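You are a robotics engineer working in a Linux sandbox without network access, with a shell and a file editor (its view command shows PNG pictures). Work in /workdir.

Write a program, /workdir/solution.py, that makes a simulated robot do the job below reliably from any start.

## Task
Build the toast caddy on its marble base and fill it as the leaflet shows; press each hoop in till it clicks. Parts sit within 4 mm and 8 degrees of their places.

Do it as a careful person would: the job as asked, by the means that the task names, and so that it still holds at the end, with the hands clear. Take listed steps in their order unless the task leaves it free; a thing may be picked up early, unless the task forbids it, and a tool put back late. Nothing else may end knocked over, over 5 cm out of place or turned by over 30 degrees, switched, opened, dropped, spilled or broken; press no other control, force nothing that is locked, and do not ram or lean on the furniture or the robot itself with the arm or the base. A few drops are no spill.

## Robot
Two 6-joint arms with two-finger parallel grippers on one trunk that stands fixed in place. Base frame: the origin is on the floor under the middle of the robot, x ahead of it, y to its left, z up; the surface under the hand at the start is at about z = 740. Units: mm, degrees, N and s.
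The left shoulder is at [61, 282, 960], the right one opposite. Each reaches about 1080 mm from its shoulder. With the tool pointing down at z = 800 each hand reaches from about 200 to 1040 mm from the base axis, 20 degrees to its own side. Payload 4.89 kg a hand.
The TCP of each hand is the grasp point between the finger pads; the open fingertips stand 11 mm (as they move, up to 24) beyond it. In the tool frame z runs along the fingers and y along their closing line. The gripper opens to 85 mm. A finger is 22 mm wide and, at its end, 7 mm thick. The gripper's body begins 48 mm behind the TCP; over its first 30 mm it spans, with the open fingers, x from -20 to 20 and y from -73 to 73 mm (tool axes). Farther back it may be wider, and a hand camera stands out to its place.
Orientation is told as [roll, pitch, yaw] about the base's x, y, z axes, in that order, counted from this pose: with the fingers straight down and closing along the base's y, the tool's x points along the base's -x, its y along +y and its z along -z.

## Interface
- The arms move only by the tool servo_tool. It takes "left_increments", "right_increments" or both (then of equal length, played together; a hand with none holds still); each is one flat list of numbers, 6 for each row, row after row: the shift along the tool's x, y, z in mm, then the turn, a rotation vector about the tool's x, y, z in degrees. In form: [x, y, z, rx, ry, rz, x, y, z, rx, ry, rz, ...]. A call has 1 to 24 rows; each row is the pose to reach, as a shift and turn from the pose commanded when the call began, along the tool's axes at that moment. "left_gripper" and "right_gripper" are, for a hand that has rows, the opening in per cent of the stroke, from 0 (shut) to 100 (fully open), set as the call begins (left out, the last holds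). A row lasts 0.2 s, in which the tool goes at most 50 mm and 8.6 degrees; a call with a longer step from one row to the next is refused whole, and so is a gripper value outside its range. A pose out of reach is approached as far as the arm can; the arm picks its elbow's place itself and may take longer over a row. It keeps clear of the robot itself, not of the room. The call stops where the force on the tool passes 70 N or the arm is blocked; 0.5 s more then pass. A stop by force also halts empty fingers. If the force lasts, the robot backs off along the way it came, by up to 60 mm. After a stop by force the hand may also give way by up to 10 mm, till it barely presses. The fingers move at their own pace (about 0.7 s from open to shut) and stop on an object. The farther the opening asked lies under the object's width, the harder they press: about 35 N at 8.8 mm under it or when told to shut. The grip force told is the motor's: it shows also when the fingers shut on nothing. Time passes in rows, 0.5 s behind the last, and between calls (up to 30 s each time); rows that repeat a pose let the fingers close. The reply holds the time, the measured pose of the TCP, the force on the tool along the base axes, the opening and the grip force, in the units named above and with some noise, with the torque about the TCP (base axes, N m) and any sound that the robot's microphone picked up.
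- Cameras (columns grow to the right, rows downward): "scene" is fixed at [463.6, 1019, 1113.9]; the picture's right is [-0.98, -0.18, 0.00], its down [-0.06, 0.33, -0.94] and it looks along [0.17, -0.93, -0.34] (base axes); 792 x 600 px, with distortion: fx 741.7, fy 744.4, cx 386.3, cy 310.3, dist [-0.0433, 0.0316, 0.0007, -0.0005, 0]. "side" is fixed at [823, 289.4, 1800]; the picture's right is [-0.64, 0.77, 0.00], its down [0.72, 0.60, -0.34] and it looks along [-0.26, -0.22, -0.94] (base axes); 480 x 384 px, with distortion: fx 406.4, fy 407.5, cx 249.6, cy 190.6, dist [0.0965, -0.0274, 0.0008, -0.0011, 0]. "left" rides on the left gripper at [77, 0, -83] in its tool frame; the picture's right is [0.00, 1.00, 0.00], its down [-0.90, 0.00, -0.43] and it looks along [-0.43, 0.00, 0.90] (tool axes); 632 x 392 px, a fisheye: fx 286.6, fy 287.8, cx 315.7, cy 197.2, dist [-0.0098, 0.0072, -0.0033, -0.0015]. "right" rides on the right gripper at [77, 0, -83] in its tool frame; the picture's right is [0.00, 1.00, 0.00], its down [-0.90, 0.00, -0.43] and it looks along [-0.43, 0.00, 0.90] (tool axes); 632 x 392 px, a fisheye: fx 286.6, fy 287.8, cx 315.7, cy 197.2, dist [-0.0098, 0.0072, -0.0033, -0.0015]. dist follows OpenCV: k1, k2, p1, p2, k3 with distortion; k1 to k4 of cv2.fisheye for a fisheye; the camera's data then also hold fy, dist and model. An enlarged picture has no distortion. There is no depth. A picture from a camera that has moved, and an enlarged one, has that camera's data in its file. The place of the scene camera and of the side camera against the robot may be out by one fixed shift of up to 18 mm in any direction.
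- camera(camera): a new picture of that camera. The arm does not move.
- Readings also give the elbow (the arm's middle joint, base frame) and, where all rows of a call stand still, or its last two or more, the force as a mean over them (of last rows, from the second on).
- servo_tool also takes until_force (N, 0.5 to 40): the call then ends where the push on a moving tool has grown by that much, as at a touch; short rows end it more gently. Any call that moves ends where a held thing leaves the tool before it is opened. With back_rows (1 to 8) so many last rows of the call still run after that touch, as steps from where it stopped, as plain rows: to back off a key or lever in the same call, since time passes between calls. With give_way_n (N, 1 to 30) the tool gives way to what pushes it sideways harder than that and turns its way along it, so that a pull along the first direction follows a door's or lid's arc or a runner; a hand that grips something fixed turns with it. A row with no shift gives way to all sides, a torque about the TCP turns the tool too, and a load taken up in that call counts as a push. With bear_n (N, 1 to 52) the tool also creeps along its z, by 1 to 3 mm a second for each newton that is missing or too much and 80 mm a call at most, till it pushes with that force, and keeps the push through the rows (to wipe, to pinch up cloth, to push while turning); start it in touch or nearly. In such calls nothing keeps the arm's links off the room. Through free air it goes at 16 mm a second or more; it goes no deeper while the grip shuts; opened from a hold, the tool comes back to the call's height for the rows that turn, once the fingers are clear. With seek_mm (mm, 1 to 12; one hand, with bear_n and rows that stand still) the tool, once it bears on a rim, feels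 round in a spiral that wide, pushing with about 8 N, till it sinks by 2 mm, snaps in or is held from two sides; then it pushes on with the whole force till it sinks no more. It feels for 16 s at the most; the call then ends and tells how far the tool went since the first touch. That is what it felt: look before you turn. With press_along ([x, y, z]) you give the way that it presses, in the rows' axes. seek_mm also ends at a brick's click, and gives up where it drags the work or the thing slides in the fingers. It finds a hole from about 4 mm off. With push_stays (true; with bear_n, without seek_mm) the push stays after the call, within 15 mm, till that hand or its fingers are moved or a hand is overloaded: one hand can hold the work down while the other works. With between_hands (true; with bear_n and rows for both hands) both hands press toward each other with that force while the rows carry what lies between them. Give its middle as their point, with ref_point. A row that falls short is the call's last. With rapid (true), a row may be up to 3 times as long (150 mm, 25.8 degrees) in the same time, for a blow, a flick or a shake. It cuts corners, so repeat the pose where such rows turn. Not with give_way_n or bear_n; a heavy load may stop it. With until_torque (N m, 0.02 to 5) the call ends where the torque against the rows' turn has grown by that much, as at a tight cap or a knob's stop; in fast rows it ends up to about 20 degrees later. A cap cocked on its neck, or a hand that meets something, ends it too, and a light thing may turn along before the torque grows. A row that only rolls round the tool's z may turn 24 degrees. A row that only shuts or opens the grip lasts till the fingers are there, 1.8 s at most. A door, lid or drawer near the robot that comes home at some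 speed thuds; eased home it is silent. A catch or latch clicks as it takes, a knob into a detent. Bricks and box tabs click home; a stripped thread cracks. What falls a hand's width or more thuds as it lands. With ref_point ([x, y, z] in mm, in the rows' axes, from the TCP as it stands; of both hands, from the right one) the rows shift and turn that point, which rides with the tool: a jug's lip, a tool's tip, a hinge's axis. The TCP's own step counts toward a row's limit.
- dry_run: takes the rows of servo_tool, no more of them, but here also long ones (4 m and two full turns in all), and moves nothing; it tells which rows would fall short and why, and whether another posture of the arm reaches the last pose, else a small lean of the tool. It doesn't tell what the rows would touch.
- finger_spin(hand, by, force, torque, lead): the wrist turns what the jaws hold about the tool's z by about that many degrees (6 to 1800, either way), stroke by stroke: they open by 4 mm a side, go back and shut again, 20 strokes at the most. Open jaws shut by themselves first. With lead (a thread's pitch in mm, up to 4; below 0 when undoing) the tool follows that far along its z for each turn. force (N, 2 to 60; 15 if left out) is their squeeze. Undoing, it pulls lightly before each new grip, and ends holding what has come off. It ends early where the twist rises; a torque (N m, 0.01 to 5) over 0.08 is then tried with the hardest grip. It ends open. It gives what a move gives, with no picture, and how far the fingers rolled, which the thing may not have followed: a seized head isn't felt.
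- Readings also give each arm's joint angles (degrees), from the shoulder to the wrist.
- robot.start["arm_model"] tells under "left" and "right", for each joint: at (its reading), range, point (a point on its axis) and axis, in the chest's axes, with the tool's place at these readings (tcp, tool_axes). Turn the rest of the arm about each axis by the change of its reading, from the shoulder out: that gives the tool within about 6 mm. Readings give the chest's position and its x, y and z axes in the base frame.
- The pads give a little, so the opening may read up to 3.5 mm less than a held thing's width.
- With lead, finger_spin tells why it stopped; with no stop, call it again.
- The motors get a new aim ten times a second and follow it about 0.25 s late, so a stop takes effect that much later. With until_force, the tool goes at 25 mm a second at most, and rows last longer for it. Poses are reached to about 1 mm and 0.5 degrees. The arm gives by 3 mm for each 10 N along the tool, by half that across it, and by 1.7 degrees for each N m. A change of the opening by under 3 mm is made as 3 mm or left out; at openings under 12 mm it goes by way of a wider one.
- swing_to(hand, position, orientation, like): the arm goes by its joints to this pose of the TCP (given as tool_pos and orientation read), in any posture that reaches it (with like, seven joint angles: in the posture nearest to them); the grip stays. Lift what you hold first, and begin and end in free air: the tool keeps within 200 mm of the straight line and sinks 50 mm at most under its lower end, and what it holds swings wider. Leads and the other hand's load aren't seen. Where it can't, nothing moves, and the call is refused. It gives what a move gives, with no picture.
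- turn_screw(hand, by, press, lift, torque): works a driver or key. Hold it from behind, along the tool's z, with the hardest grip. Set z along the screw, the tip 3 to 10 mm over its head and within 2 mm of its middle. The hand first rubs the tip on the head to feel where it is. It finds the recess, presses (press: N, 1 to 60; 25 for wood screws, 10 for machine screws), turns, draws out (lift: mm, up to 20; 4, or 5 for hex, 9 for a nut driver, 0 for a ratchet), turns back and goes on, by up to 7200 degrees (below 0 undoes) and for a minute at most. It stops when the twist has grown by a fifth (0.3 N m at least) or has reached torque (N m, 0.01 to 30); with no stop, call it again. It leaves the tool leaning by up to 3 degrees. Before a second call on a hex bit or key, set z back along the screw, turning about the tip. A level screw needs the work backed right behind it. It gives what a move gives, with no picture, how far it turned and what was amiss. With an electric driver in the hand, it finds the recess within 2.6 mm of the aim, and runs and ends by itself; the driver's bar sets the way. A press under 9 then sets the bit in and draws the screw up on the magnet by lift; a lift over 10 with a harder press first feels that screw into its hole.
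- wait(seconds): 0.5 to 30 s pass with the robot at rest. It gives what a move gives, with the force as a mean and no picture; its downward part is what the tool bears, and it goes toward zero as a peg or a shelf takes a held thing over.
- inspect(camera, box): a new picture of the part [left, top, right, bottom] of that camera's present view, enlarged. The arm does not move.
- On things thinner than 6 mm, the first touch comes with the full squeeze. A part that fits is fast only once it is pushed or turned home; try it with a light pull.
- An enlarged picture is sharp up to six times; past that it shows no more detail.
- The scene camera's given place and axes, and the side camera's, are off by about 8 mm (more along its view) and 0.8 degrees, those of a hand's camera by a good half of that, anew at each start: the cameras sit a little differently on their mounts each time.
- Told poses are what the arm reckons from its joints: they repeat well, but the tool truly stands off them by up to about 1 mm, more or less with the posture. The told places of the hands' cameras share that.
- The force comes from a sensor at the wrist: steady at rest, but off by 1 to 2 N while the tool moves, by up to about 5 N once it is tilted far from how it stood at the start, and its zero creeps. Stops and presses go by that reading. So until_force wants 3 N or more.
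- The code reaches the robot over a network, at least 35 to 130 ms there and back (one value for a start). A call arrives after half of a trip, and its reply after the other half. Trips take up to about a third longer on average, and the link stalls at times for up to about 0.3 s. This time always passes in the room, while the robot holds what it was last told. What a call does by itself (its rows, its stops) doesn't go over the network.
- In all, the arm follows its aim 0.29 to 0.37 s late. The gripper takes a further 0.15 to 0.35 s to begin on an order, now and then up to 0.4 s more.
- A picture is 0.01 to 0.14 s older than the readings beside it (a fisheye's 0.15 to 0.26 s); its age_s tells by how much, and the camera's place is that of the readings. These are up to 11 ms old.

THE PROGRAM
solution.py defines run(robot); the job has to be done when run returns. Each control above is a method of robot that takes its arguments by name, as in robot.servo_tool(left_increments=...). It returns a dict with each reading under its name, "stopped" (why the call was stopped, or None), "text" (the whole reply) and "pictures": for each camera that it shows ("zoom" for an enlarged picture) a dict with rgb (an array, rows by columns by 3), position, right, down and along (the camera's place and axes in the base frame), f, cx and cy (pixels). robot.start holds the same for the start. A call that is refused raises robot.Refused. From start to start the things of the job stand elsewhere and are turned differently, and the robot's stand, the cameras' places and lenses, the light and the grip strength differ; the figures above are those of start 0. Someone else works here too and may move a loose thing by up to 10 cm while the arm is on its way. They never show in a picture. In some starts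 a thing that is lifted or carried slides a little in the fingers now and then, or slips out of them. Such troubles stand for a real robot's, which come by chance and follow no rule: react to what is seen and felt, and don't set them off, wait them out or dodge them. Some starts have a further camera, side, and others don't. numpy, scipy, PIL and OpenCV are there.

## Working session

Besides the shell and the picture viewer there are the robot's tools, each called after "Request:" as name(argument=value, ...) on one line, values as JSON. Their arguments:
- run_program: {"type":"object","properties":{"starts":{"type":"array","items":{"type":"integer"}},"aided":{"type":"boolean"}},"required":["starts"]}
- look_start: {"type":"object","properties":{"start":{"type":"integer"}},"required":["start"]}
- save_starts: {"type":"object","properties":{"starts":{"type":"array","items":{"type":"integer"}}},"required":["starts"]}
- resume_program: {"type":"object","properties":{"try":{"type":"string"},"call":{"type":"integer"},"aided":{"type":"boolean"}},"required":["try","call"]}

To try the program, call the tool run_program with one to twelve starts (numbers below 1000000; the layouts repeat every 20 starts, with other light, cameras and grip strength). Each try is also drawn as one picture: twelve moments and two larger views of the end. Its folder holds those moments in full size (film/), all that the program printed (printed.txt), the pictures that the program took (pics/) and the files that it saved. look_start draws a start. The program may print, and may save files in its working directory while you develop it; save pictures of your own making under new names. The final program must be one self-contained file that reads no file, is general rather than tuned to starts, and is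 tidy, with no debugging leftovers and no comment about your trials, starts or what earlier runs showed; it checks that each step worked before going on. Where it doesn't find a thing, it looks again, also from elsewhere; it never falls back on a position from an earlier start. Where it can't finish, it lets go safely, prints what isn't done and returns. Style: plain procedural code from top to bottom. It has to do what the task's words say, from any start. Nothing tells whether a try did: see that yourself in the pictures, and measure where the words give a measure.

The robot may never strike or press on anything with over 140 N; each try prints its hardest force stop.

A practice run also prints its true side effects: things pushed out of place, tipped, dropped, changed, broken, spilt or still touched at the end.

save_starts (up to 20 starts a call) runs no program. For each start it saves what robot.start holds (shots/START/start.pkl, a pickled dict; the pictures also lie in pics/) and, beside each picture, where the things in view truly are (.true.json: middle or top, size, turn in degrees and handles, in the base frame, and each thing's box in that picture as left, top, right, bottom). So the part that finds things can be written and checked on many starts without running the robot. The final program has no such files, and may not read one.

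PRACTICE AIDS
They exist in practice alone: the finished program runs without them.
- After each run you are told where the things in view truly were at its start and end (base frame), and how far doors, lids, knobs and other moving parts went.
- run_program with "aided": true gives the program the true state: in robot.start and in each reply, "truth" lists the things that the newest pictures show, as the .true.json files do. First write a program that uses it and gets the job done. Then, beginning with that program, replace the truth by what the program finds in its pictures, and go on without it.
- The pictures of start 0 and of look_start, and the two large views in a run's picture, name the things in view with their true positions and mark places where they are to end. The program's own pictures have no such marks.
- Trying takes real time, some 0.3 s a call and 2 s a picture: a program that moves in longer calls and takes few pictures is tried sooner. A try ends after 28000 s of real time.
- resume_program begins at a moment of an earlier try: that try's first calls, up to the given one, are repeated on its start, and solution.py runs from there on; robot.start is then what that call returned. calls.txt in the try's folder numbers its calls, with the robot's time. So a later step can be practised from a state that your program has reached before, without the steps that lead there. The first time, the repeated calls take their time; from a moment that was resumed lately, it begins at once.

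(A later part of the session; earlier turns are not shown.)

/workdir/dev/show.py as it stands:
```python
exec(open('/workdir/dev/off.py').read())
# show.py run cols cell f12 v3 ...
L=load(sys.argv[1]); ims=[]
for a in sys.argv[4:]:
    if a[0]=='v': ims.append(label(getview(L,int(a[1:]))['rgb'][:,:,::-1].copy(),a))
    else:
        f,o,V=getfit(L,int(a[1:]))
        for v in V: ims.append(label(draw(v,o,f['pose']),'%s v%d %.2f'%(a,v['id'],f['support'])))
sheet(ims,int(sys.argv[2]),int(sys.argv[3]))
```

```bash
cd /workdir; awk '/> put_in \[.right., .jam/{c++} c>=1' runs/012_start4/log.txt | cut -c1-215 | head -75
```

```text
 335.2 #25 > put_in ['right', 'jam pot']
 337.7 #26   servo right 9 {} [660.6, -85.9, 905.9] [0.1, 0.0, 100.7] F [-0.2, -1.3, 0.4] w 43.6 26.8   
 337.7 #27 FIT5 refit_base base_outline [8] sup 0.76 [644.6, -5.4, 761.7] [-0.0, -0.0, 10.6] delta [-0.1, -0.7, 0.0] [0.0, -0.0, -0.2] ERR [-0.4, -0.4, -0.3] true yaw 11.0 tilt 0
 341.7 #28   servo left 16 {'left_gripper': 100.0} [514.5, -24.7, 929.0] [-0.4, -32.3, -24.8] F [-0.3, 1.4, 0.8] w 85.2 0.0   
 341.7 #28 > line_up ['right', 'jam pot', 23.0]
 346.4 #29   servo right 20 {'until_force': 5.0} [660.0, -86.6, 815.6] [0.1, -0.1, 100.7] F [0.2, -1.2, 0.8] w 43.6 26.5   
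 346.4 #30 FIT6 refit_base base_outline [9] sup 0.65 [645.0, -5.6, 761.7] [-0.0, -0.0, 10.5] delta [0.3, -0.2, -0.0] [0.0, 0.0, -0.1] ERR [-0.0, -0.6, -0.3] true yaw 11.0 tilt 0
 346.4 #31 FIT7 registered base_outline [10] sup 0.76 [644.8, -5.3, 762.3] [-0.0, 0.0, 10.7] delta [-0.1, 0.3, 0.5] [-0.0, 0.0, 0.2] ERR [-0.2, -0.3, 0.3] true yaw 11.0 tilt 0
 346.4 #31 FIT8 measure_in_hand pot_outline [9, 10] sup 0.78 [660.2, -87.0, 789.4] [0.3, 0.6, 100.5] delta [-0.3, -0.4, -1.1] [0.1, 0.8, -0.2] ERR [0.2, 0.0, -0.6] true yaw -178.0 tilt 1
 348.2 #32   servo right 3 {} [659.8, -87.4, 817.0] [-0.1, -0.5, 100.7] F [0.2, -1.4, 0.6] w 43.6 27.0   
 350.4 #33   servo right 8 {'until_force': 5.0} [659.9, -87.4, 794.1] [-0.1, -0.5, 100.7] F [0.2, -2.0, 1.8] w 43.6 26.9 stopped in row 8 (right hand): the force on the tool changed by as much as was asked; the comm
 351.7 #34   servo right 1 {'right_gripper': 65.9} [659.9, -87.4, 794.1] [-0.1, -0.5, 100.7] F [0.1, -1.3, 1.1] w 56.8 0.0   
 353.6 #35   servo right 6 {} [660.0, -87.5, 872.0] [-0.1, -0.5, 100.7] F [0.7, -0.8, 0.3] w 56.8 0.2   
 353.6 #35 > check_seat ['right', 'jam pot']
 353.6 #36 FIT9 refit_base base_outline [11] sup 0.76 [645.0, -5.8, 761.7] [-0.0, -0.0, 10.6] delta [-0.0, -0.3, -0.0] [-0.0, 0.0, 0.1] ERR [-0.0, -0.8, -0.3] true yaw 11.0 tilt 0
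 353.6 #37 FIT10 registered base_outline [12] sup 0.75 [644.9, -5.2, 762.1] [-0.1, 0.0, 10.7] delta [0.0, 0.6, 0.3] [-0.1, 0.0, 0.2] ERR [-0.1, -0.2, 0.1] true yaw 11.0 tilt 0
 353.6 #37 FIT11 check_seat pot_outline [11, 12] sup 0.95 [660.3, -87.8, 767.8] [-0.1, -0.5, 100.5] delta [-0.4, -0.0, 0.1] [-0.1, -0.5, -0.0] ERR [0.3, -0.8, -0.2] true yaw -178.0 tilt 0
 353.6 #37 > install ['slice 1']
 353.6 #37 > fetch ['slice 1']
 357.7 #38   servo left 16 {} [479.9, 500.1, 1039.8] [-0.2, 0.0, 0.2] F [-0.1, -0.4, 0.1] w 85.2 0.1   
 361.8 #39   servo right 17 {'right_gripper': 100.0} [500.1, -219.7, 1049.7] [0.0, -0.1, 0.0] F [0.9, -0.7, -0.1] w 85.2 0.0   
 364.5 #41   servo right 7 {'right_gripper': 100.0} [635.7, -304.9, 974.4] [0.1, 10.8, -3.7] F [0.2, -0.8, 1.3] w 85.2 0.1   
 364.5 #42 FIT12 toast_in_rack toast_outline [14] sup 0.83 [664.6, -201.9, 749.8] [1.1, -0.2, -3.6] delta [1.5, 2.1, 0.1] [1.1, -0.2, 0.4] ERR [-0.6, -0.6, -0.2] true yaw -3.0 tilt 0
 364.5 #42 > pick ['right', 'slice 1']
 366.5 #43   servo right 6 {'right_gripper': 42.4} [671.2, -205.3, 900.7] [0.9, 0.0, -4.1] F [0.4, -1.3, 0.1] w 36.0 0.1   
 370.2 #44   servo right 15 {'until_force': 5.0} [671.8, -204.0, 836.3] [0.8, -0.5, -3.6] F [0.2, -0.1, 0.9] w 36.0 0.1   
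 370.2 #45 FIT13 pick toast_outline [15] sup 0.96 [662.4, -201.9, 749.7] [0.3, -0.3, -3.7] delta [-2.3, -0.1, -0.1] [-0.8, -0.1, -0.0] ERR [-2.8, -0.1, -0.3] true yaw -3.0 tilt 0
 371.8 #46   servo right 1 {'right_gripper': 13.8} [671.8, -204.1, 836.4] [1.3, -0.6, -3.6] F [0.2, -0.8, 0.8] w 12.0 0.0   
 372.7 #47   servo right 1 {'right_gripper': 13.1} [671.8, -204.1, 836.4] [1.3, -0.6, -3.6] F [0.3, -0.3, 0.8] w 12.0 0.1   
 374.2 #48   servo right 1 {'right_gripper': 12.4} [671.8, -204.1, 836.5] [1.3, -0.6, -3.6] F [0.4, -0.2, 0.7] w 11.2 0.6   
 375.9 #49   servo right 1 {'right_gripper': 11.6} [671.5, -204.1, 835.6] [1.3, -0.6, -3.6] F [-0.1, -0.8, 0.5] w 10.4 0.1 stopped in row 1 (right hand): the held thing left the tool; the commanded pose is now the m
 375.9 #49 PRINT slice 1: stopped in row 1 (right hand): the held thing left the tool; the commanded pose is now the measured one
 375.9 #49 > recover []
 377.2 #50   servo right 1 {'right_gripper': 18.2} [671.4, -204.1, 835.7] [1.3, -0.6, -3.6] F [-0.2, -0.8, 0.4] w 15.2 0.0   
 378.7 #51   servo right 4 {} [671.5, -204.2, 871.9] [1.3, -0.6, -3.6] F [0.3, -0.9, 0.2] w 15.2 0.0   
 378.7 #51 > install ['slice 1']
 378.7 #51 > fetch ['slice 1']
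 380.6 #52   servo right 6 {'right_gripper': 100.0} [635.7, -304.9, 974.9] [0.1, 10.5, -4.0] F [0.5, -0.7, 0.3] w 85.2 0.0   
 380.6 #53 FIT14 toast_in_rack toast_outline [16] sup 0.74 [665.0, -200.3, 749.7] [3.6, 0.0, -3.6] delta [1.8, 3.7, -0.0] [3.6, 0.0, 0.4] ERR [-0.2, -0.7, -0.3] true yaw -4.0 tilt 0
 380.6 #53 > pick ['right', 'slice 1']
 382.6 #54   servo right 6 {'right_gripper': 42.4} [671.3, -210.1, 899.7] [3.6, 0.0, -3.6] F [0.7, -1.1, 0.6] w 36.0 0.1   
 386.3 #55   servo right 15 {'until_force': 5.0} [671.5, -206.6, 835.6] [3.6, 0.0, -3.7] F [0.4, -0.9, 0.6] w 36.0 0.1   
 386.3 #56 FIT15 pick toast_outline [17] sup 0.56 [665.4, -199.7, 749.8] [1.9, -0.1, -2.9] delta [0.4, 0.7, 0.0] [-1.8, -0.0, 0.6] ERR [0.3, 1.1, -0.2] true yaw -4.0 tilt 0
 387.7 #57   servo right 3 {} [671.5, -202.7, 835.9] [3.6, 0.0, -3.6] F [0.8, -1.6, 0.2] w 36.0 0.0   
 389.0 #58   servo right 1 {'right_gripper': 13.8} [671.5, -202.7, 835.9] [3.6, 0.0, -3.6] F [1.0, -1.3, 0.2] w 12.0 0.0   
 390.8 #59   servo right 1 {'right_gripper': 13.1} [671.5, -202.7, 835.9] [3.6, 0.0, -3.6] F [1.0, -1.6, 0.0] w 10.8 0.1   
 391.7 #60   servo right 1 {'right_gripper': 12.4} [671.5, -202.7, 835.9] [3.6, 0.0, -3.6] F [1.0, -1.4, 0.2] w 10.8 0.0   
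 392.6 #61   servo right 1 {'right_gripper': 11.6} [671.5, -202.7, 835.9] [3.6, 0.0, -3.6] F [0.8, -1.4, 0.2] w 10.8 0.1   
 394.2 #62   servo right 1 {'right_gripper': 10.9} [671.5, -202.7, 835.9] [3.6, 0.0, -3.6] F [0.7, -1.5, 0.2] w 9.2 0.1   
 395.1 #63   servo right 1 {'right_gripper': 10.2} [671.5, -202.7, 835.9] [3.6, 0.0, -3.6] F [1.3, -1.8, 0.1] w 9.2 0.0   
 396.1 #64   servo right 1 {'right_gripper': 9.5} [671.5, -202.7, 835.9] [3.6, 0.0, -3.6] F [1.1, -1.3, 0.4] w 9.2 0.1   
 396.1 #64 PRINT slice 1: there is no toast between the fingers
 396.1 #64 > recover []
 397.4 #65   servo right 1 {'right_gripper': 18.2} [671.5, -202.7, 835.9] [3.6, 0.0, -3.6] F [1.3, -1.4, -0.1] w 15.2 0.0   
 398.9 #66   servo right 4 {} [671.7, -202.8, 872.1] [3.6, 0.0, -3.6] F [1.1, -0.5, 0.0] w 15.2 0.1   
 398.9 #66 > install ['slice 1']
 398.9 #66 > fetch ['slice 1']
 400.8 #67   servo right 6 {'right_gripper': 100.0} [635.7, -304.7, 975.5] [0.0, 10.5, -4.0] F [1.5, -0.6, 0.1] w 85.2 0.0   
 400.8 #68 FIT16 toast_in_rack toast_outline [18] sup 0.75 [665.3, -200.2, 749.7] [3.8, -0.0, -3.6] delta [2.1, 3.8, -0.0] [3.8, -0.0, 0.4] ERR [0.1, -0.8, -0.4] true yaw -4.0 tilt 0
 400.8 #68 > pick ['right', 'slice 1']
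 402.8 #69   servo right 6 {'right_gripper': 42.4} [671.1, -210.0, 899.4] [3.7, 0.2, -3.6] F [0.2, -1.0, 0.5] w 35.6 0.1   
 406.5 #70   servo right 15 {'until_force': 5.0} [672.0, -207.3, 835.7] [3.7, 0.2, -3.6] F [0.8, -0.4, 1.2] w 35.6 0.0   
 406.5 #71 FIT17 pick toast_outline [19] sup 0.55 [665.6, -199.4, 749.8] [2.3, -0.1, -2.8] delta [0.2, 0.8, 0.0] [-1.6, -0.0, 0.7] ERR [0.4, 1.1, -0.2] true yaw -4.0 tilt 0
 407.9 #72   servo right 3 {} [672.0, -203.3, 835.8] [3.7, 0.2, -3.6] F [0.5, -1.2, 0.8] w 35.6 0.1   
 409.2 #73   servo right 1 {'right_gripper': 13.8} [672.0, -203.3, 835.8] [3.7, 0.2, -3.6] F [0.4, -1.0, 0.6] w 11.6 0.0   
 410.1 #74   servo right 1 {'right_gripper': 13.1} [672.1, -203.3, 835.8] [3.7, 0.2, -3.6] F [0.6, -1.0, 0.9] w 11.6 0.1   
 411.7 #75   servo right 1 {'right_gripper': 12.4} [672.0, -203.3, 835.8] [3.7, 0.2, -3.6] F [0.4, -1.2, 0.8] w 10.4 0.0   
 412.6 #76   servo right 1 {'right_gripper': 11.6} [672.0, -203.3, 835.8] [3.7, 0.2, -3.6] F [0.4, -0.8, 0.9] w 10.4 0.0   
 414.2 #77   servo right 1 {'right_gripper': 10.9} [672.0, -203.3, 835.8] [3.7, 0.2, -3.6] F [0.4, -1.3, 0.8] w 9.2 0.1   
 415.1 #78   servo right 1 {'right_gripper': 10.2} [672.0, -203.3, 835.8] [3.7, 0.2, -3.6] F [0.4, -1.2, 0.7] w 9.2 0.1   
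 416.0 #79   servo right 1 {'right_gripper': 9.5} [672.0, -203.3, 835.8] [3.7, 0.2, -3.6] F [0.6, -0.9, 0.8] w 9.2 0.0   
 416.0 #79 PRINT slice 1: there is no toast between the fingers
 416.0 #79 > recover []
 417.3 #80   servo right 1 {'right_gripper': 18.2} [672.0, -203.3, 835.8] [3.7, 0.2, -3.6] F [0.5, -0.8, 0.8] w 15.2 0.1   
 418.8 #81   servo right 4 {} [671.9, -203.2, 871.6] [3.7, 0.2, -3.6] F [0.1, -0.8, 0.2] w 15.2 0.0   
```

```bash
cd /workdir && ls dev runs/00[2-9]*; for r in runs/00[2-9]*; do grep -il toast $r/printed.txt; done
```

```text
dev:
e1.py
e2.py
e3.py
e4.py
gaps.py
lib0.py
lib1.py
mkresume.py
off.py
potfits.py
show.py
t1.py
t2.py
t3.py
t4.py
t5.py
t6.py
t7.py
t8.py
t9.py
t_cal.py
t_col.py

runs/002_start1:
calls.txt
film
film.png
pics
printed.txt
solution.py

runs/003_start3:
calls.txt
film
film.png
log.pkl
pics
printed.txt
solution.py

runs/004_start3:
calls.txt
film
film.png
log.pkl
pics
printed.txt
solution.py

runs/005_start10:
calls.txt
film
film.png
pics
printed.txt
solution.py

runs/005_start11:
calls.txt
film
film.png
pics
printed.txt
solution.py

runs/005_start12:
calls.txt
film
film.png
pics
printed.txt
solution.py

runs/005_start6:
calls.txt
film
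film.png
pics
printed.txt
solution.py

runs/005_start7:
calls.txt
film
film.png
pics
printed.txt
solution.py

runs/005_start8:
calls.txt
film
film.png
pics
printed.txt
solution.py

runs/007_start3:
calls.txt
film
film.png
log.pkl
log.txt
pics
printed.txt
solution.py

runs/008_start3:
calls.txt
film
film.png
log.pkl
log.txt
pics
printed.txt
solution.py

runs/009_start3:
calls.txt
film
film.png
m.pkl
pics
printed.txt
solution.py
runs/002_start1/printed.txt
runs/005_start10/printed.txt
runs/005_start11/printed.txt
runs/005_start12/printed.txt
runs/005_start6/printed.txt
runs/005_start7/printed.txt
runs/005_start8/printed.txt
```

```bash
cd /workdir && grep -n -i -A26 "toast" runs/002_start1/printed.txt | cut -c1-200 | head -60; grep -n -i -B3 -A25 toast runs/002_start1/solution.py | head -70; awk '/> install \[.slice 3/{c++} c>=1' runs/012_start4/log.txt | cut -c1-190 | head -58
```

```text
31:{'stopped': None, 'text': 'every row is in reach', 'every row is in reach': '', 'truth': [{'name': 'marble caddy base', 'centre': [654.0, -17.0, 751.0], 'size': [95.0, 226.0, 22.0], 'yaw': 2.0, 'ti
 555.3 #183 > install ['slice 3']
 555.3 #183 > fetch ['slice 3']
 556.8 #184   servo right 4 {} [668.1, -200.6, 872.3] [3.6, -0.1, -3.7] F [0.6, -1.3, -0.6] w 8.4 1.0   
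 558.7 #185   servo right 6 {'right_gripper': 100.0} [636.4, -304.3, 974.6] [0.0, 10.5, -4.1] F [0.3, -0.4, -0.1] w 85.2 0.1   
 558.7 #186 FIT32 toast_in_rack toast_outline [34] sup 0.54 [663.6, -197.4, 749.7] [2.0, -0.0, -3.8] delta [0.2, 6.6, -0.0] [2.0, -0.0, 0.2] ERR [3.5, 8.3, -0.3] true yaw -4.0 tilt 12
 558.7 #186 FIT33 toast_in_rack toast_outline [34] sup 0.95 [659.2, -267.7, 749.8] [0.6, -0.1, -3.6] delta [0.7, 2.1, 0.1] [0.6, -0.1, 0.4] ERR [-1.9, -0.1, -0.2] true yaw -3.0 tilt 0
 558.7 #186 > pick ['right', 'slice 3']
 560.5 #187   servo right 5 {'right_gripper': 42.4} [665.3, -270.1, 901.3] [0.7, -0.2, -3.5] F [0.6, -1.0, 1.2] w 36.4 0.0   
 564.4 #188   servo right 16 {'until_force': 5.0} [665.5, -268.3, 835.2] [0.7, -0.1, -3.4] F [1.0, -0.4, 0.3] w 36.4 0.1   
 564.4 #189 FIT34 pick toast_outline [35] sup 0.93 [658.1, -268.1, 749.7] [0.1, -0.3, -3.6] delta [-1.1, -0.5, -0.0] [-0.5, -0.1, -0.0] ERR [-3.1, -0.1, -0.3] true yaw -3.0 tilt 0
 565.8 #190   servo right 1 {'right_gripper': 13.8} [665.4, -268.4, 835.2] [0.7, -0.1, -3.5] F [1.2, -0.7, 0.4] w 11.6 0.1   
 566.7 #191   servo right 1 {'right_gripper': 13.1} [665.4, -268.4, 835.2] [0.7, -0.1, -3.4] F [1.0, -0.3, 0.4] w 11.6 0.0   
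 568.3 #192   servo right 1 {'right_gripper': 12.4} [665.4, -268.3, 835.2] [0.7, -0.1, -3.4] F [1.2, -0.4, 0.6] w 10.8 1.1   
 569.2 #193   servo right 1 {'right_gripper': 11.6} [665.4, -268.4, 835.2] [0.7, -0.1, -3.5] F [1.0, -0.3, 0.5] w 10.8 0.7   
 571.1 #194   servo right 1 {'right_gripper': 10.9} [665.4, -268.4, 835.4] [0.7, -0.1, -3.4] F [0.9, -0.8, 0.4] w 8.0 10.8   
 573.6 #195   servo right 9 {'until_force': 12} [665.5, -268.4, 866.9] [0.7, -0.1, -3.5] F [0.5, -0.9, -0.3] w 8.0 10.2   
 573.6 #195 PRINT slice 3: the toast slipped out of the fingers
 573.6 #195 > recover []
 574.9 #196   servo right 1 {'right_gripper': 18.2} [665.5, -268.4, 866.9] [0.7, -0.1, -3.4] F [0.3, -1.3, 0.0] w 15.6 0.0   
 576.2 #197   servo right 3 {} [665.7, -268.4, 872.0] [0.7, -0.1, -3.4] F [0.8, -0.9, 0.1] w 15.6 0.0   
 576.2 #197 > install ['slice 3']
 576.2 #197 > fetch ['slice 3']
 577.9 #198   servo right 5 {'right_gripper': 100.0} [636.1, -304.6, 975.1] [-0.1, 10.6, -4.1] F [0.6, -1.0, 0.4] w 85.2 0.1   
 577.9 #199 FIT35 toast_in_rack toast_outline [36] sup 0.53 [663.9, -197.2, 749.7] [1.8, -0.0, -3.7] delta [0.5, 6.7, -0.0] [1.8, -0.0, 0.3] ERR [3.8, 8.6, -0.3] true yaw -4.0 tilt 12
 577.9 #199 FIT36 toast_in_rack toast_outline [36] sup 0.97 [658.3, -266.6, 749.8] [1.8, -0.1, -3.5] delta [-0.3, 3.2, 0.0] [1.8, -0.1, 0.5] ERR [-2.8, 0.2, -0.2] true yaw -3.0 tilt 0
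 577.9 #199 > pick ['right', 'slice 3']
 579.8 #200   servo right 5 {'right_gripper': 42.4} [664.7, -271.5, 901.0] [1.9, 0.2, -3.4] F [0.6, -1.2, 0.9] w 36.8 0.0   
 583.7 #201   servo right 16 {'until_force': 5.0} [664.4, -269.7, 835.6] [1.9, 0.2, -3.4] F [0.5, -0.4, 0.7] w 36.4 0.1   
 583.7 #202 FIT37 pick toast_outline [37] sup 0.58 [658.2, -266.9, 749.8] [1.5, -0.1, -3.9] delta [-0.1, -0.4, -0.0] [-0.3, 0.0, -0.4] ERR [-2.9, 0.1, -0.3] true yaw -3.0 tilt 0
 585.1 #203   servo right 1 {'right_gripper': 13.8} [664.3, -269.7, 835.7] [1.9, 0.2, -3.4] F [0.6, -0.5, 0.4] w 11.6 0.1   
 586.0 #204   servo right 1 {'right_gripper': 13.1} [664.3, -269.7, 835.7] [1.9, 0.2, -3.4] F [0.4, -0.5, 0.3] w 11.6 0.0   
 587.6 #205   servo right 1 {'right_gripper': 12.4} [664.3, -269.7, 835.7] [1.9, 0.2, -3.4] F [0.7, -0.6, 0.8] w 10.4 0.3   
 588.5 #206   servo right 1 {'right_gripper': 11.6} [664.3, -269.7, 835.7] [1.9, 0.2, -3.4] F [0.5, -0.6, 0.6] w 10.4 0.6   
 589.8 #207   servo right 1 {'right_gripper': 10.9} [664.3, -269.7, 835.9] [1.9, 0.2, -3.4] F [0.6, -0.9, 0.6] w 8.4 8.2   
 592.3 #208   servo right 9 {'until_force': 12} [664.4, -269.9, 867.8] [1.9, 0.2, -3.4] F [1.3, -0.6, -0.8] w 8.4 8.4   
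 592.3 #208 PRINT slice 3: the toast slipped out of the fingers
 592.3 #208 > recover []
 593.6 #209   servo right 1 {'right_gripper': 18.2} [664.4, -269.9, 867.7] [1.9, 0.2, -3.4] F [1.4, -0.5, -0.3] w 15.6 0.0   
 594.9 #210   servo right 3 {} [664.5, -270.0, 871.6] [1.9, 0.2, -3.4] F [0.9, -0.2, 0.2] w 15.6 0.1   
 594.9 #210 > install ['slice 3']
 594.9 #210 > fetch ['slice 3']
 596.6 #211   servo right 5 {'right_gripper': 100.0} [635.7, -304.6, 975.0] [0.0, 10.4, -4.0] F [0.5, -0.7, 0.7] w 85.2 0.1   
 596.6 #212 FIT38 toast_in_rack toast_outline [38] sup 0.52 [663.5, -197.6, 749.7] [1.7, -0.1, -3.7] delta [0.1, 6.3, -0.0] [1.7, -0.1, 0.3] ERR [3.4, 8.2, -0.3] true yaw -4.0 tilt 12
 596.6 #212 FIT39 toast_in_rack toast_outline [38] sup 0.96 [657.9, -266.9, 749.8] [1.8, -0.0, -3.6] delta [-0.7, 2.8, 0.0] [1.8, -0.0, 0.4] ERR [-3.2, -0.1, -0.3] true yaw -3.0 tilt 0
 596.6 #212 > pick ['right', 'slice 3']
 598.4 #213   servo right 5 {'right_gripper': 42.4} [664.3, -271.4, 900.5] [1.8, 0.0, -3.8] F [0.9, -1.1, 1.4] w 36.0 0.1   
 602.1 #214   servo right 15 {'until_force': 5.0} [664.0, -270.5, 835.9] [1.8, 0.0, -3.8] F [0.8, -0.6, 0.9] w 36.0 0.0   
 602.1 #215 FIT40 pick toast_outline [39] sup 0.58 [658.1, -266.9, 749.7] [1.7, -0.0, -4.0] delta [0.3, 0.1, -0.0] [-0.1, 0.0, -0.4] ERR [-3.0, 0.0, -0.3] true yaw -3.0 tilt 0
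 603.5 #216   servo right 1 {'right_gripper': 13.8} [664.0, -270.5, 835.9] [1.8, 0.0, -3.8] F [0.7, -0.4, 1.0] w 12.0 0.0   
 605.1 #217   servo right 1 {'right_gripper': 13.1} [664.0, -270.5, 836.0] [1.8, 0.0, -3.8] F [0.7, -0.8, 0.9] w 11.6 0.1   
 606.7 #218   servo right 1 {'right_gripper': 12.4} [664.0, -270.5, 836.0] [1.8, 0.0, -3.8] F [0.9, -0.6, 1.0] w 10.8 0.2   
 607.6 #219   servo right 1 {'right_gripper': 11.6} [664.0, -270.5, 836.0] [1.8, 0.0, -3.8] F [0.5, -0.8, 0.8] w 10.8 0.0   
 609.1 #220   servo right 1 {'right_gripper': 10.9} [664.0, -270.5, 836.0] [1.8, 0.0, -3.8] F [0.6, -0.9, 0.9] w 10.0 0.9   
 610.6 #221   servo right 1 {'right_gripper': 10.2} [664.0, -270.5, 836.0] [1.8, -0.1, -3.8] F [0.8, -0.4, 0.9] w 8.0 0.0 stopped in row 1 (right hand): the held thing left the tool; the com
 610.6 #221 PRINT slice 3: stopped in row 1 (right hand): the held thing left the tool; the commanded pose is now the measured one
 610.6 #221 > recover []
 611.9 #222   servo right 1 {'right_gripper': 18.2} [664.0, -270.5, 836.0] [1.8, -0.1, -3.8] F [0.7, -0.1, 1.2] w 16.0 0.0   
 613.4 #223   servo right 4 {} [663.8, -270.5, 872.2] [1.8, -0.1, -3.8] F [0.9, -0.7, 0.9] w 16.0 0.1   
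```

```bash
cd /workdir && python3 dev/show.py 012_start4 3 600 f12 f13 f15
```

```text
(no output)
```

View /workdir/v/a.png

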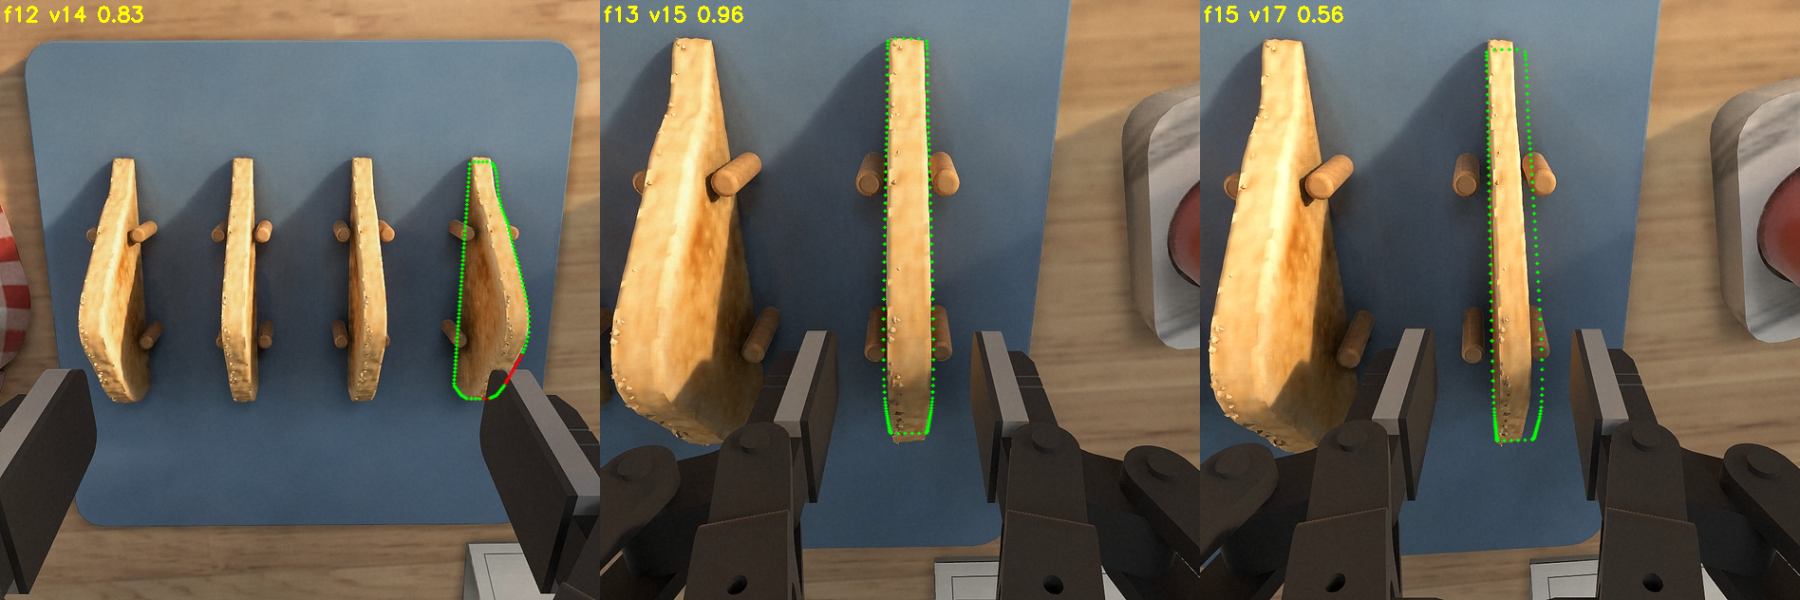

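```bash
cd /workdir && tail -30 runs/003_start3/printed.txt | cut -c1-200; echo ======; tail -60 runs/004_start3/printed.txt | cut -c1-200; echo; tail -42 runs/004_start3/solution.py | cut -c1-200
```

```text
leaf t 5.1 [680.8, -110.9, 939.1] [-0.1, -29.9, 0.1] F [0.3, -0.2, 0.3] T [0.14, 0.0, 0.0] w 85.2 0.0 stop None []
base t 8.1 [600.0, 25.6, 914.1] [0.1, 24.8, -0.1] F [-0.3, 0.5, 0.0] T [-0.13, -0.01, 0.07] w 85.2 0.1 stop None []
base t 10.1 [532.2, 26.3, 914.1] [0.0, 0.0, 0.0] F [0.4, -0.1, 0.2] T [0.03, 0.04, 0.01] w 85.2 0.0 stop None []
base t 12.8 [546.1, -1.5, 913.4] [0.2, 0.0, 50.2] F [-0.5, 0.3, 0.1] T [-0.02, -0.05, 0.0] w 85.2 0.0 stop None []
base t 16.8 [544.8, 53.3, 913.2] [-0.1, -0.2, -50.0] F [0.1, -0.4, 0.1] T [0.08, -0.01, 0.03] w 85.2 0.1 stop None []
base t 21.8 [568.0, 18.3, 917.8] [0.0, 10.0, 89.9] F [-0.7, 0.5, -0.5] T [-0.08, -0.11, 0.03] w 85.2 0.1 stop None []
base t 25.6 [483.1, 25.3, 892.6] [0.1, -20.0, 0.1] F [0.5, -0.5, 0.0] T [0.16, 0.01, 0.0] w 85.2 0.1 stop None []
======
r t 7.3 [550.2, -62.1, 983.4] [0.0, -64.4, 89.9] F [-0.4, -0.7, -1.4] T [0.27, 0.08, -0.14] w 85.2 0.1 stop None []
g t 9.3 [550.1, 59.8, 949.8] [-0.2, 0.1, 89.8] F [0.0, 0.3, 0.2] T [-0.03, -0.01, 0.01] w 85.2 0.1 stop None []
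g t 12.3 [550.1, 59.8, 949.8] [-0.2, 0.1, 89.8] F [0.3, 0.3, 0.1] T [-0.02, 0.05, 0.01] w 30.1 0.0 stop None []
g t 14.7 [550.1, 59.8, 949.7] [-0.2, 0.1, 89.8] F [0.0, 0.2, -0.1] T [-0.02, 0.01, -0.01] w 12.1 0.1 stop None []
g t 17.1 [550.1, 59.8, 949.8] [-0.2, 0.1, 89.8] F [-0.4, 0.4, 0.0] T [-0.04, -0.05, 0.01] w 0.0 33.7 stop None []
r t 20.7 [567.5, -90.3, 890.1] [0.1, -34.9, 90.3] F [0.1, -0.7, -0.7] T [0.16, 0.06, -0.04] w 85.2 0.0 stop None []
over t 24.2 [529.6, 244.5, 900.2] [0.3, 0.3, 0.4] F [0.1, -0.1, 0.3] T [0.02, -0.01, 0.02] w 30.1 0.1 stop None []
at t 25.8 [529.6, 245.6, 827.0] [-0.1, 0.0, -0.1] F [-0.2, 0.2, 0.5] T [0.0, -0.02, 0.01] w 30.1 0.0 stop None []
grip t 28.1 [529.6, 245.6, 827.0] [-0.1, 0.0, -0.1] F [-0.5, -0.1, 0.4] T [0.05, -0.06, 0.02] w 4.7 38.4 stop None []
up t 29.7 [530.0, 245.1, 899.9] [-0.1, 0.0, -0.1] F [0.2, -0.4, -0.7] T [0.05, 0.02, 0.01] w 4.7 38.3 stop None []
above t 34.1 [568.0, -21.6, 844.0] [0.2, -0.3, -0.1] F [0.0, -0.3, 0.3] T [0.06, -0.02, 0.02] w 4.7 38.6 stop None []
[{'name': 'copper hoop', 'centre': [530.0, 445.0, 783.0], 'size': [65.0, 5.0, 66.0], 'yaw': 0.0, 'tilt': 0, 'foot_top_z': [750.0, 816.0]}, {'name': 'copper hoop', 'centre': [530.0, 395.0, 783.0], 'siz
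down t 35.6 [567.9, -21.5, 840.3] [-0.1, 0.1, 0.4] F [0.0, -0.1, 0.1] T [0.02, -0.01, 0.03] w 4.7 38.9 stop None []
down t 37.0 [567.7, -21.7, 836.3] [-0.1, 0.1, -0.1] F [-0.4, -0.6, 1.1] T [0.07, -0.01, 0.01] w 4.7 37.8 stop None []
down t 38.3 [567.4, -21.7, 832.0] [0.2, -0.1, -0.2] F [-0.6, -0.7, 0.7] T [0.04, 0.09, 0.0] w 4.7 38.8 stop None []
down t 39.7 [567.8, -21.4, 828.3] [0.2, 0.0, 0.3] F [-0.1, -0.1, 0.5] T [0.03, -0.01, 0.03] w 4.7 38.5 stop None []
down t 41.0 [567.9, -21.5, 824.6] [-0.1, 0.3, -0.2] F [0.1, -0.2, 1.9] T [0.04, -0.03, 0.01] w 4.7 38.2 stop None []
down t 42.4 [567.2, -22.1, 823.0] [-0.2, -0.2, -0.2] F [-2.4, -1.6, 6.2] T [0.05, 0.08, 0.01] w 4.7 38.1 stop None [('heard', 'snap')]
down t 43.7 [567.3, -22.2, 823.0] [0.0, -0.1, 0.0] F [-4.9, 0.2, 14.1] T [0.06, -0.01, -0.11] w 4.7 38.6 stop None []
down t 45.1 [567.8, -22.1, 822.4] [0.0, 0.0, 0.0] F [-6.1, 1.6, 22.2] T [0.09, 0.1, -0.11] w 4.7 38.1 stop None []
press t 46.5 [568.3, -22.3, 819.3] [0.0, -0.2, 0.1] F [-5.2, 1.6, 22.9] T [0.08, 0.03, -0.11] w 4.7 38.6 stop None []
[[530.0, 445.0, 783.0], [530.0, 395.0, 783.0], [530.0, 345.0, 783.0], [530.0, 295.0, 783.0], [568.0, -22.0, 779.0]]
press t 47.8 [568.5, -22.0, 816.9] [0.0, -0.3, 0.1] F [-3.8, 1.9, 23.5] T [0.02, 0.01, -0.12] w 4.7 38.0 stop None []
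[[530.0, 445.0, 783.0], [530.0, 395.0, 783.0], [530.0, 345.0, 783.0], [530.0, 295.0, 783.0], [568.0, -22.0, 779.0]]
press t 49.2 [568.8, -22.0, 814.1] [-0.1, -0.3, 0.1] F [-4.5, 2.2, 23.8] T [-0.01, -0.02, -0.11] w 4.3 38.1 stop None []
[[530.0, 445.0, 783.0], [530.0, 395.0, 783.0], [530.0, 345.0, 783.0], [530.0, 295.0, 783.0], [568.0, -22.0, 779.0]]
press t 50.5 [568.9, -22.3, 811.1] [-0.1, -0.3, 0.1] F [-4.6, 2.0, 23.4] T [-0.01, -0.03, -0.1] w 4.3 37.8 stop None []
[[530.0, 445.0, 783.0], [530.0, 395.0, 783.0], [530.0, 345.0, 783.0], [530.0, 295.0, 783.0], [568.0, -22.0, 779.0]]
open t 53.0 [568.9, -22.2, 811.1] [0.0, -0.4, 0.0] F [0.2, -0.2, 0.7] T [0.02, 0.03, 0.03] w 13.9 0.1 stop None []
[{'name': 'copper hoop', 'centre': [530.0, 445.0, 783.0], 'size': [65.0, 5.0, 66.0], 'yaw': 0.0, 'tilt': 0, 'foot_top_z': [750.0, 816.0]}, {'name': 'copper hoop', 'centre': [530.0, 395.0, 783.0], 'siz
over t 57.1 [528.4, 294.9, 900.0] [0.1, 0.3, 0.0] F [0.6, -0.3, 0.3] T [0.05, 0.07, 0.01] w 30.1 0.0 stop None []
at t 58.6 [530.1, 294.6, 826.8] [-0.1, -0.1, 0.0] F [0.1, 0.2, 0.6] T [-0.02, 0.01, 0.01] w 30.1 0.0 stop None []
grip t 61.0 [530.1, 294.5, 826.9] [-0.1, -0.1, 0.0] F [0.3, 0.0, 0.5] T [0.0, 0.04, 0.01] w 4.7 38.4 stop None []
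up t 62.5 [529.7, 295.2, 900.2] [-0.1, -0.1, 0.0] F [0.2, -0.3, -0.4] T [0.05, 0.02, 0.03] w 4.7 38.2 stop None []
above t 67.1 [567.8, 2.2, 843.8] [-0.1, -0.1, 0.0] F [0.4, -0.5, 0.2] T [0.09, 0.04, 0.02] w 4.7 38.5 stop None []
[{'name': 'copper hoop', 'centre': [530.0, 445.0, 783.0], 'size': [65.0, 5.0, 66.0], 'yaw': 0.0, 'tilt': 0, 'foot_top_z': [750.0, 816.0]}, {'name': 'copper hoop', 'centre': [530.0, 395.0, 783.0], 'siz
down t 68.6 [567.6, 2.1, 839.7] [-0.1, -0.1, 0.0] F [-0.2, 0.0, 0.2] T [0.03, -0.02, 0.02] w 4.7 38.3 stop None []
down t 70.0 [567.9, 2.1, 835.7] [0.3, 0.1, 0.0] F [0.4, 0.2, 0.0] T [-0.05, -0.06, 0.03] w 4.7 38.2 stop None []
down t 71.3 [567.7, 2.3, 832.0] [-0.3, 0.2, 0.0] F [0.3, 0.3, 0.1] T [0.06, -0.01, 0.02] w 4.7 38.7 stop None []
down t 72.7 [567.7, 2.1, 827.9] [0.0, -0.2, 0.0] F [0.1, 0.1, 0.7] T [0.0, 0.0, 0.03] w 4.7 38.3 stop None []
down t 74.0 [567.7, 2.1, 824.4] [0.0, -0.1, 0.0] F [-0.3, 0.2, 1.5] T [-0.02, -0.03, 0.02] w 4.7 38.1 stop None []
down t 75.4 [568.4, 1.5, 823.9] [0.3, 0.1, 0.0] F [-0.2, 0.1, 8.6] T [0.01, 0.05, 0.03] w 4.7 38.6 stop None []
down t 76.7 [568.3, 1.7, 823.2] [-0.2, 0.2, 0.1] F [-3.5, 2.7, 16.4] T [0.06, 0.13, -0.02] w 4.7 38.4 stop None [('heard', 'snap')]
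down t 78.1 [568.4, 1.8, 821.9] [-0.2, 0.0, 0.0] F [-4.3, 3.8, 22.6] T [0.07, 0.1, -0.03] w 4.7 38.3 stop None []
press t 79.5 [568.7, 1.8, 819.3] [-0.2, -0.1, 0.1] F [-1.3, 2.4, 22.5] T [0.08, 0.04, -0.03] w 4.7 38.6 stop None []
[[530.0, 445.0, 783.0], [530.0, 395.0, 783.0], [530.0, 345.0, 783.0], [568.0, 2.0, 779.0], [568.0, -22.0, 779.0]]
press t 80.8 [568.3, 1.9, 816.7] [-0.3, -0.2, 0.1] F [-1.5, 2.8, 23.5] T [0.03, -0.02, -0.03] w 4.7 38.1 stop None []
[[530.0, 445.0, 783.0], [530.0, 395.0, 783.0], [530.0, 345.0, 783.0], [568.0, 2.0, 779.0], [568.0, -22.0, 779.0]]
press t 82.2 [568.6, 1.8, 813.8] [-0.1, -0.4, 0.0] F [-1.7, 3.0, 22.7] T [0.02, -0.01, -0.01] w 4.3 38.2 stop None []
[[530.0, 445.0, 783.0], [530.0, 395.0, 783.0], [530.0, 345.0, 783.0], [568.0, 2.0, 779.0], [568.0, -22.0, 779.0]]
press t 83.5 [568.7, 1.8, 810.6] [-0.1, -0.4, 0.0] F [-1.8, 2.9, 22.8] T [0.04, 0.01, 0.0] w 4.3 37.7 stop None []
[[530.0, 445.0, 783.0], [530.0, 395.0, 783.0], [530.0, 345.0, 783.0], [568.0, 2.0, 779.0], [568.0, -22.0, 779.0]]
open t 86.0 [568.6, 1.8, 810.6] [-0.1, -0.4, 0.0] F [0.1, 0.1, 0.6] T [-0.01, 0.0, 0.03] w 13.9 0.1 stop None []
[{'name': 'copper hoop', 'centre': [530.0, 445.0, 783.0], 'size': [65.0, 5.0, 66.0], 'yaw': 0.0, 'tilt': 0, 'foot_top_z': [750.0, 816.0]}, {'name': 'copper hoop', 'centre': [530.0, 395.0, 783.0], 'siz

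    z=S['robot'].inspect(camera=c,box=[int(lo[0]),int(lo[1]),int(hi[0]),int(hi[1])])['pictures']['zoom']
    S.setdefault('log',[]).append((c,S['r'].get(c+'_tool_pos'),S['r'].get(c+'_orientation'),z))
    return z
def cube(c,s): return np.array(c)+np.array([[i,j,k] for i in(-1,1) for j in(-1,1) for k in(-1,1)])*np.array(s)/2
def truth(name): return [t for t in S['r']['truth'] if name in t['name']]
def lookat(h,target,dist,yaw=0,pitch=0,**kw):
    R=rz(yaw)@ry(pitch)@DOWN
    cam=np.array(target,float)-dist*(R@[-.432,0,.902])
    return move(h,cam-R@[77,0,-83],R,hold=2,**kw)
def run(robot):
    S['robot']=robot; S['r']=robot.start
    b=np.array(truth('marble')[0]['centre'])+[0,0,11]
    hp=sorted([np.array(x['centre']) for x in truth('hoop')],key=lambda c:c[1])
    G=np.array([550,60,950.])
    move('left',G,rz(90)@DOWN)
    lookat('right',G,230,90,-64.4); show('r','right')
    for g in (85,30,12,0):
        servo('left',[[0]*6]*6,g); show('g','left'); zoom('right',cube(G+[0,0,10],[110 if g>50 else 70,10,70]))
    move('right',pose('right')[0]+[0,-150,0]); 
    lookat('right',b+[0,0,25],260,90,-35); show('r','right')
    for k in range(2):
        h=hp[k]
        move('left',[h[0],h[1],900],DOWN,grip=30,hold=2); show('over','left')
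        move('left',[h[0],h[1],827],DOWN,hold=2); show('at','left')
        servo('left',[[0]*6]*5,0); show('grip','left')
        move('left',[h[0],h[1],900],DOWN,hold=2); show('up','left')
        snap('left'); zoom('left',cube(pose('left')[0]+[-10,0,-40],[70,40,70]))
        t=b+[0,48*0-48+24*k,0]
        move('left',[t[0],t[1],900],DOWN,hold=2)
        move('left',[t[0],t[1],844],DOWN,hold=3); show('above','left'); print(truth('hoop'))
        zoom('left',cube(t+[-30,0,10],[30,50,30])); zoom('right',cube(t+[0,0,35],[90,20,90]))
        for i in range(8):
            move('left',pose('left')[0]-[0,0,4],DOWN,hold=2,until_force=10); show('down','left')
            if S['r']['stopped']: break
        zoom('right',cube(t+[0,0,35],[90,20,90]))
        for i in range(4):
            servo('left',[[0,0,3,0,0,0]]*3); show('press','left'); print([x['centre'] for x in truth('hoop')])
            if 'click' in S['r']['text']: print(S['r']['text']); break
        zoom('right',cube(t+[0,0,35],[90,20,90]))
        servo('left',[[0]*6]*4,14); show('open','left')
        move('left',[t[0],t[1],900],DOWN); print(truth('hoop'))
    pickle.dump(S['log'],open('log.pkl','wb'))
```

```bash
cd /workdir && grep -v "^\[{" runs/005_start6/printed.txt | cut -c1-170 | tail -32; grep -n -i -A16 "toast" runs/005_start6/solution.py | tail -40 | cut -c1-200; for s in 7 8 10 11 12; do echo == $s; grep -E "^(tg|toast|sq)" runs/005_start$s/printed.txt | cut -c1-150 | sed 's/\[[^]]*\]//g' | head -20; done
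```

```text
TOAST 0 [ 602.98294835 -201.51170468  788.        ]
   held 151.4 toast [ 7.   0.6 41.4] yaw 0 tilt 1 w 9.2 4.8 F [-0.3, 0.1, 0.6] err [ 0.2 -0.6 -0.6] [0.0, 0.2]
   held 152.8 toast [ 7.2  0.2 41.5] yaw 0 tilt 1 w 9.2 4.4 F [0.0, -0.3, -0.4] err [-0.8 -0.3 -0.5] [0.1, 0.0]
   held 155.0 toast [ 6.7  0.4 41.7] yaw 0 tilt 0 w 9.2 4.7 F [-0.1, -0.5, -0.1] err [-0.9  0.  -1.3] [-0.2, 0.1]
   held 156.3 toast [ 6.8  0.2 41.6] yaw 0 tilt 0 w 9.2 5.2 F [0.0, -0.4, 0.7] err [-0.8  0.1 -0.4] [-0.1, 0.1]
   ! 158.5 stopped in row 1 (right hand): the force on the tool changed by as much as was asked; the commanded pose now lies on the row's line, as far along as the tool g
   held 158.5 toast [ 7.2 -0.1 39.8] yaw 0 tilt 0 w 9.2 4.6 F [0.3, -0.4, 0.3] err [0. 0. 0.] [-0.1, 0.1]
[([639.0, 34.0, 800.0], 0), ([601.0, -267.0, 788.0], 0), ([606.0, -333.0, 788.0], 0), ([612.0, -399.0, 788.0], 0)] [646.5605267   35.58474686 762.        ]
TOAST 1 [ 607.98294835 -266.51170468  788.        ]
   held 166.3 toast [ 7.4 -0.4 52.2] yaw 0 tilt 0 w 11.1 1.3 F [0.1, -0.4, 1.0] err [ 0.1 -0.7  0.2] [0.1, -0.3]
   held 167.7 toast [ 7.  -0.3 52. ] yaw 0 tilt 0 w 11.1 0.7 F [-0.3, -0.1, -0.5] err [-0.3 -0.8  0. ] [0.1, -0.3]
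   held 171.0 toast [ 6.6  0.3 52.7] yaw 0 tilt 0 w 11.1 0.6 F [0.4, -0.3, 0.2] err [ 0.1 -1.5  0.7] [0.2, 0.0]
   held 173.2 toast [ 7.4  0.4 52.6] yaw 0 tilt 0 w 11.1 1.1 F [-0.1, -0.6, 0.3] err [-0.1 -0.5  0.6] [0.2, 0.0]
   ! 175.0 stopped in row 1 (right hand): the force on the tool changed by as much as was asked; the commanded pose now lies on the row's line, as far along as the tool g
   held 175.0 toast [ 7.1  0.1 46.9] yaw 0 tilt 0 w 11.1 0.6 F [0.1, -0.3, -0.7] err [0. 0. 0.] [0.2, 0.1]
[([639.0, 34.0, 800.0], 0), ([642.0, 11.0, 800.0], 0), ([606.0, -333.0, 788.0], 0), ([612.0, -399.0, 788.0], 0)] [649.48539094  11.76363922 762.        ]
TOAST 2 [ 612.98294835 -332.51170468  788.        ]
   held 182.8 toast [ 7.   0.2 42.8] yaw 0 tilt 0 w 4.4 26.0 F [0.1, -0.2, 0.7] err [-0.3 -0.2  0.8] [-0.1, -0.4]
   held 184.2 toast [ 6.9  0.4 42.3] yaw 0 tilt 0 w 4.0 26.1 F [-0.2, 0.0, -0.3] err [-0.4 -0.4  1.3] [-0.1, -0.4]
   held 186.9 toast [ 7.3 -0.2 43.1] yaw 0 tilt 0 w 4.0 26.5 F [0.0, -0.3, 0.1] err [-0.4  0.1  0.1] [0.0, -0.3]
   held 188.3 toast [ 6.5  0.3 42.5] yaw 0 tilt 0 w 4.0 26.1 F [0.3, -0.4, 0.5] err [-0.1 -0.4  0.5] [-0.1, -0.3]
   ! 190.3 stopped in row 1 (right hand): the force on the tool changed by as much as was asked; the commanded pose now lies on the row's line, as far along as the tool g
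   held 190.3 toast [ 7.   0.1 49.3] yaw 0 tilt 1 w 4.0 26.3 F [0.0, -0.1, 1.0] err [0. 0. 0.] [0.0, -0.4]
[([639.0, 34.0, 800.0], 0), ([642.0, 11.0, 800.0], 0), ([646.0, -14.0, 800.0], 0), ([612.0, -399.0, 788.0], 0)] [652.41025518 -12.05746842 762.        ]
TOAST 3 [ 618.98294835 -398.51170468  788.        ]
   held 198.8 toast [ 8.2  0.2 52.5] yaw 0 tilt 0 w 4.4 26.1 F [0.3, 0.4, 0.5] err [0.4 0.  0.5] [-0.2, 0.2]
   held 200.2 toast [ 8.   0.3 53.4] yaw 0 tilt 0 w 4.4 26.5 F [-0.2, -0.4, -0.3] err [ 0.2 -0.1  1.4] [-0.2, 0.2]
   held 203.1 toast [ 7.5  0.  57. ] yaw 0 tilt 0 w 4.0 26.3 F [0.2, -0.5, 0.2] err [0.1 0.1 0. ] [-0.3, 0.0]
   held 204.5 toast [ 8.4  0.2 57.1] yaw 0 tilt 0 w 4.0 26.4 F [0.4, 0.2, 0.3] err [-0.1 -0.   0.1] [-0.3, -0.1]
   ! 206.1 stopped in row 1 (right hand): the force on the tool changed by as much as was asked; the commanded pose now lies on the row's line, as far along as the tool g
   held 206.1 toast [ 7.6  0.  56.3] yaw 0 tilt 0 w 4.0 26.2 F [-0.1, 0.0, 1.5] err [0. 0. 0.] [-0.3, -0.1]
[([639.0, 34.0, 800.0], 0), ([642.0, 11.0, 800.0], 0), ([646.0, -14.0, 800.0], 0), ([648.0, -37.0, 800.0], 0)] [655.33511942 -35.87857606 762.        ]
108:        L=[x for x in truth('toast') if np.linalg.norm(x['centre']-base()[0])>100 and x['tilt']<10]
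109-        if not L: break
110:        t=max(L,key=lambda x:x['centre'][1]); h=t['centre']+rz(t['yaw'])@[7,0,0]; print('TOAST',k,h)
111-        move('right',[h[0],h[1],930],rz(t['yaw'])@DOWN,grip=35)
112-        move('right',[h[0],h[1],826+24-(10 if k%2 else 20)])
113:        S['held']='toast'; servo('right',[[0]*6],10.5 if k<2 else 0)
114-        move('right',[h[0],h[1],930])
115-        b,yaw=base(); t=b+rz(yaw)@[7,36-24*k,0]
116-        move('right',[t[0],t[1],930],rz(yaw)@DOWN); move('right',[t[0],t[1],870],step=20); move('right',[t[0],t[1],835],until_force=3)
117:        S['held']=None; servo('right',[[0]*6],16); move('right',[t[0],t[1],930]); print([(x['centre'],x['tilt']) for x in truth('toast')],t)
== 7
== 8
== 10
== 11
== 12
```

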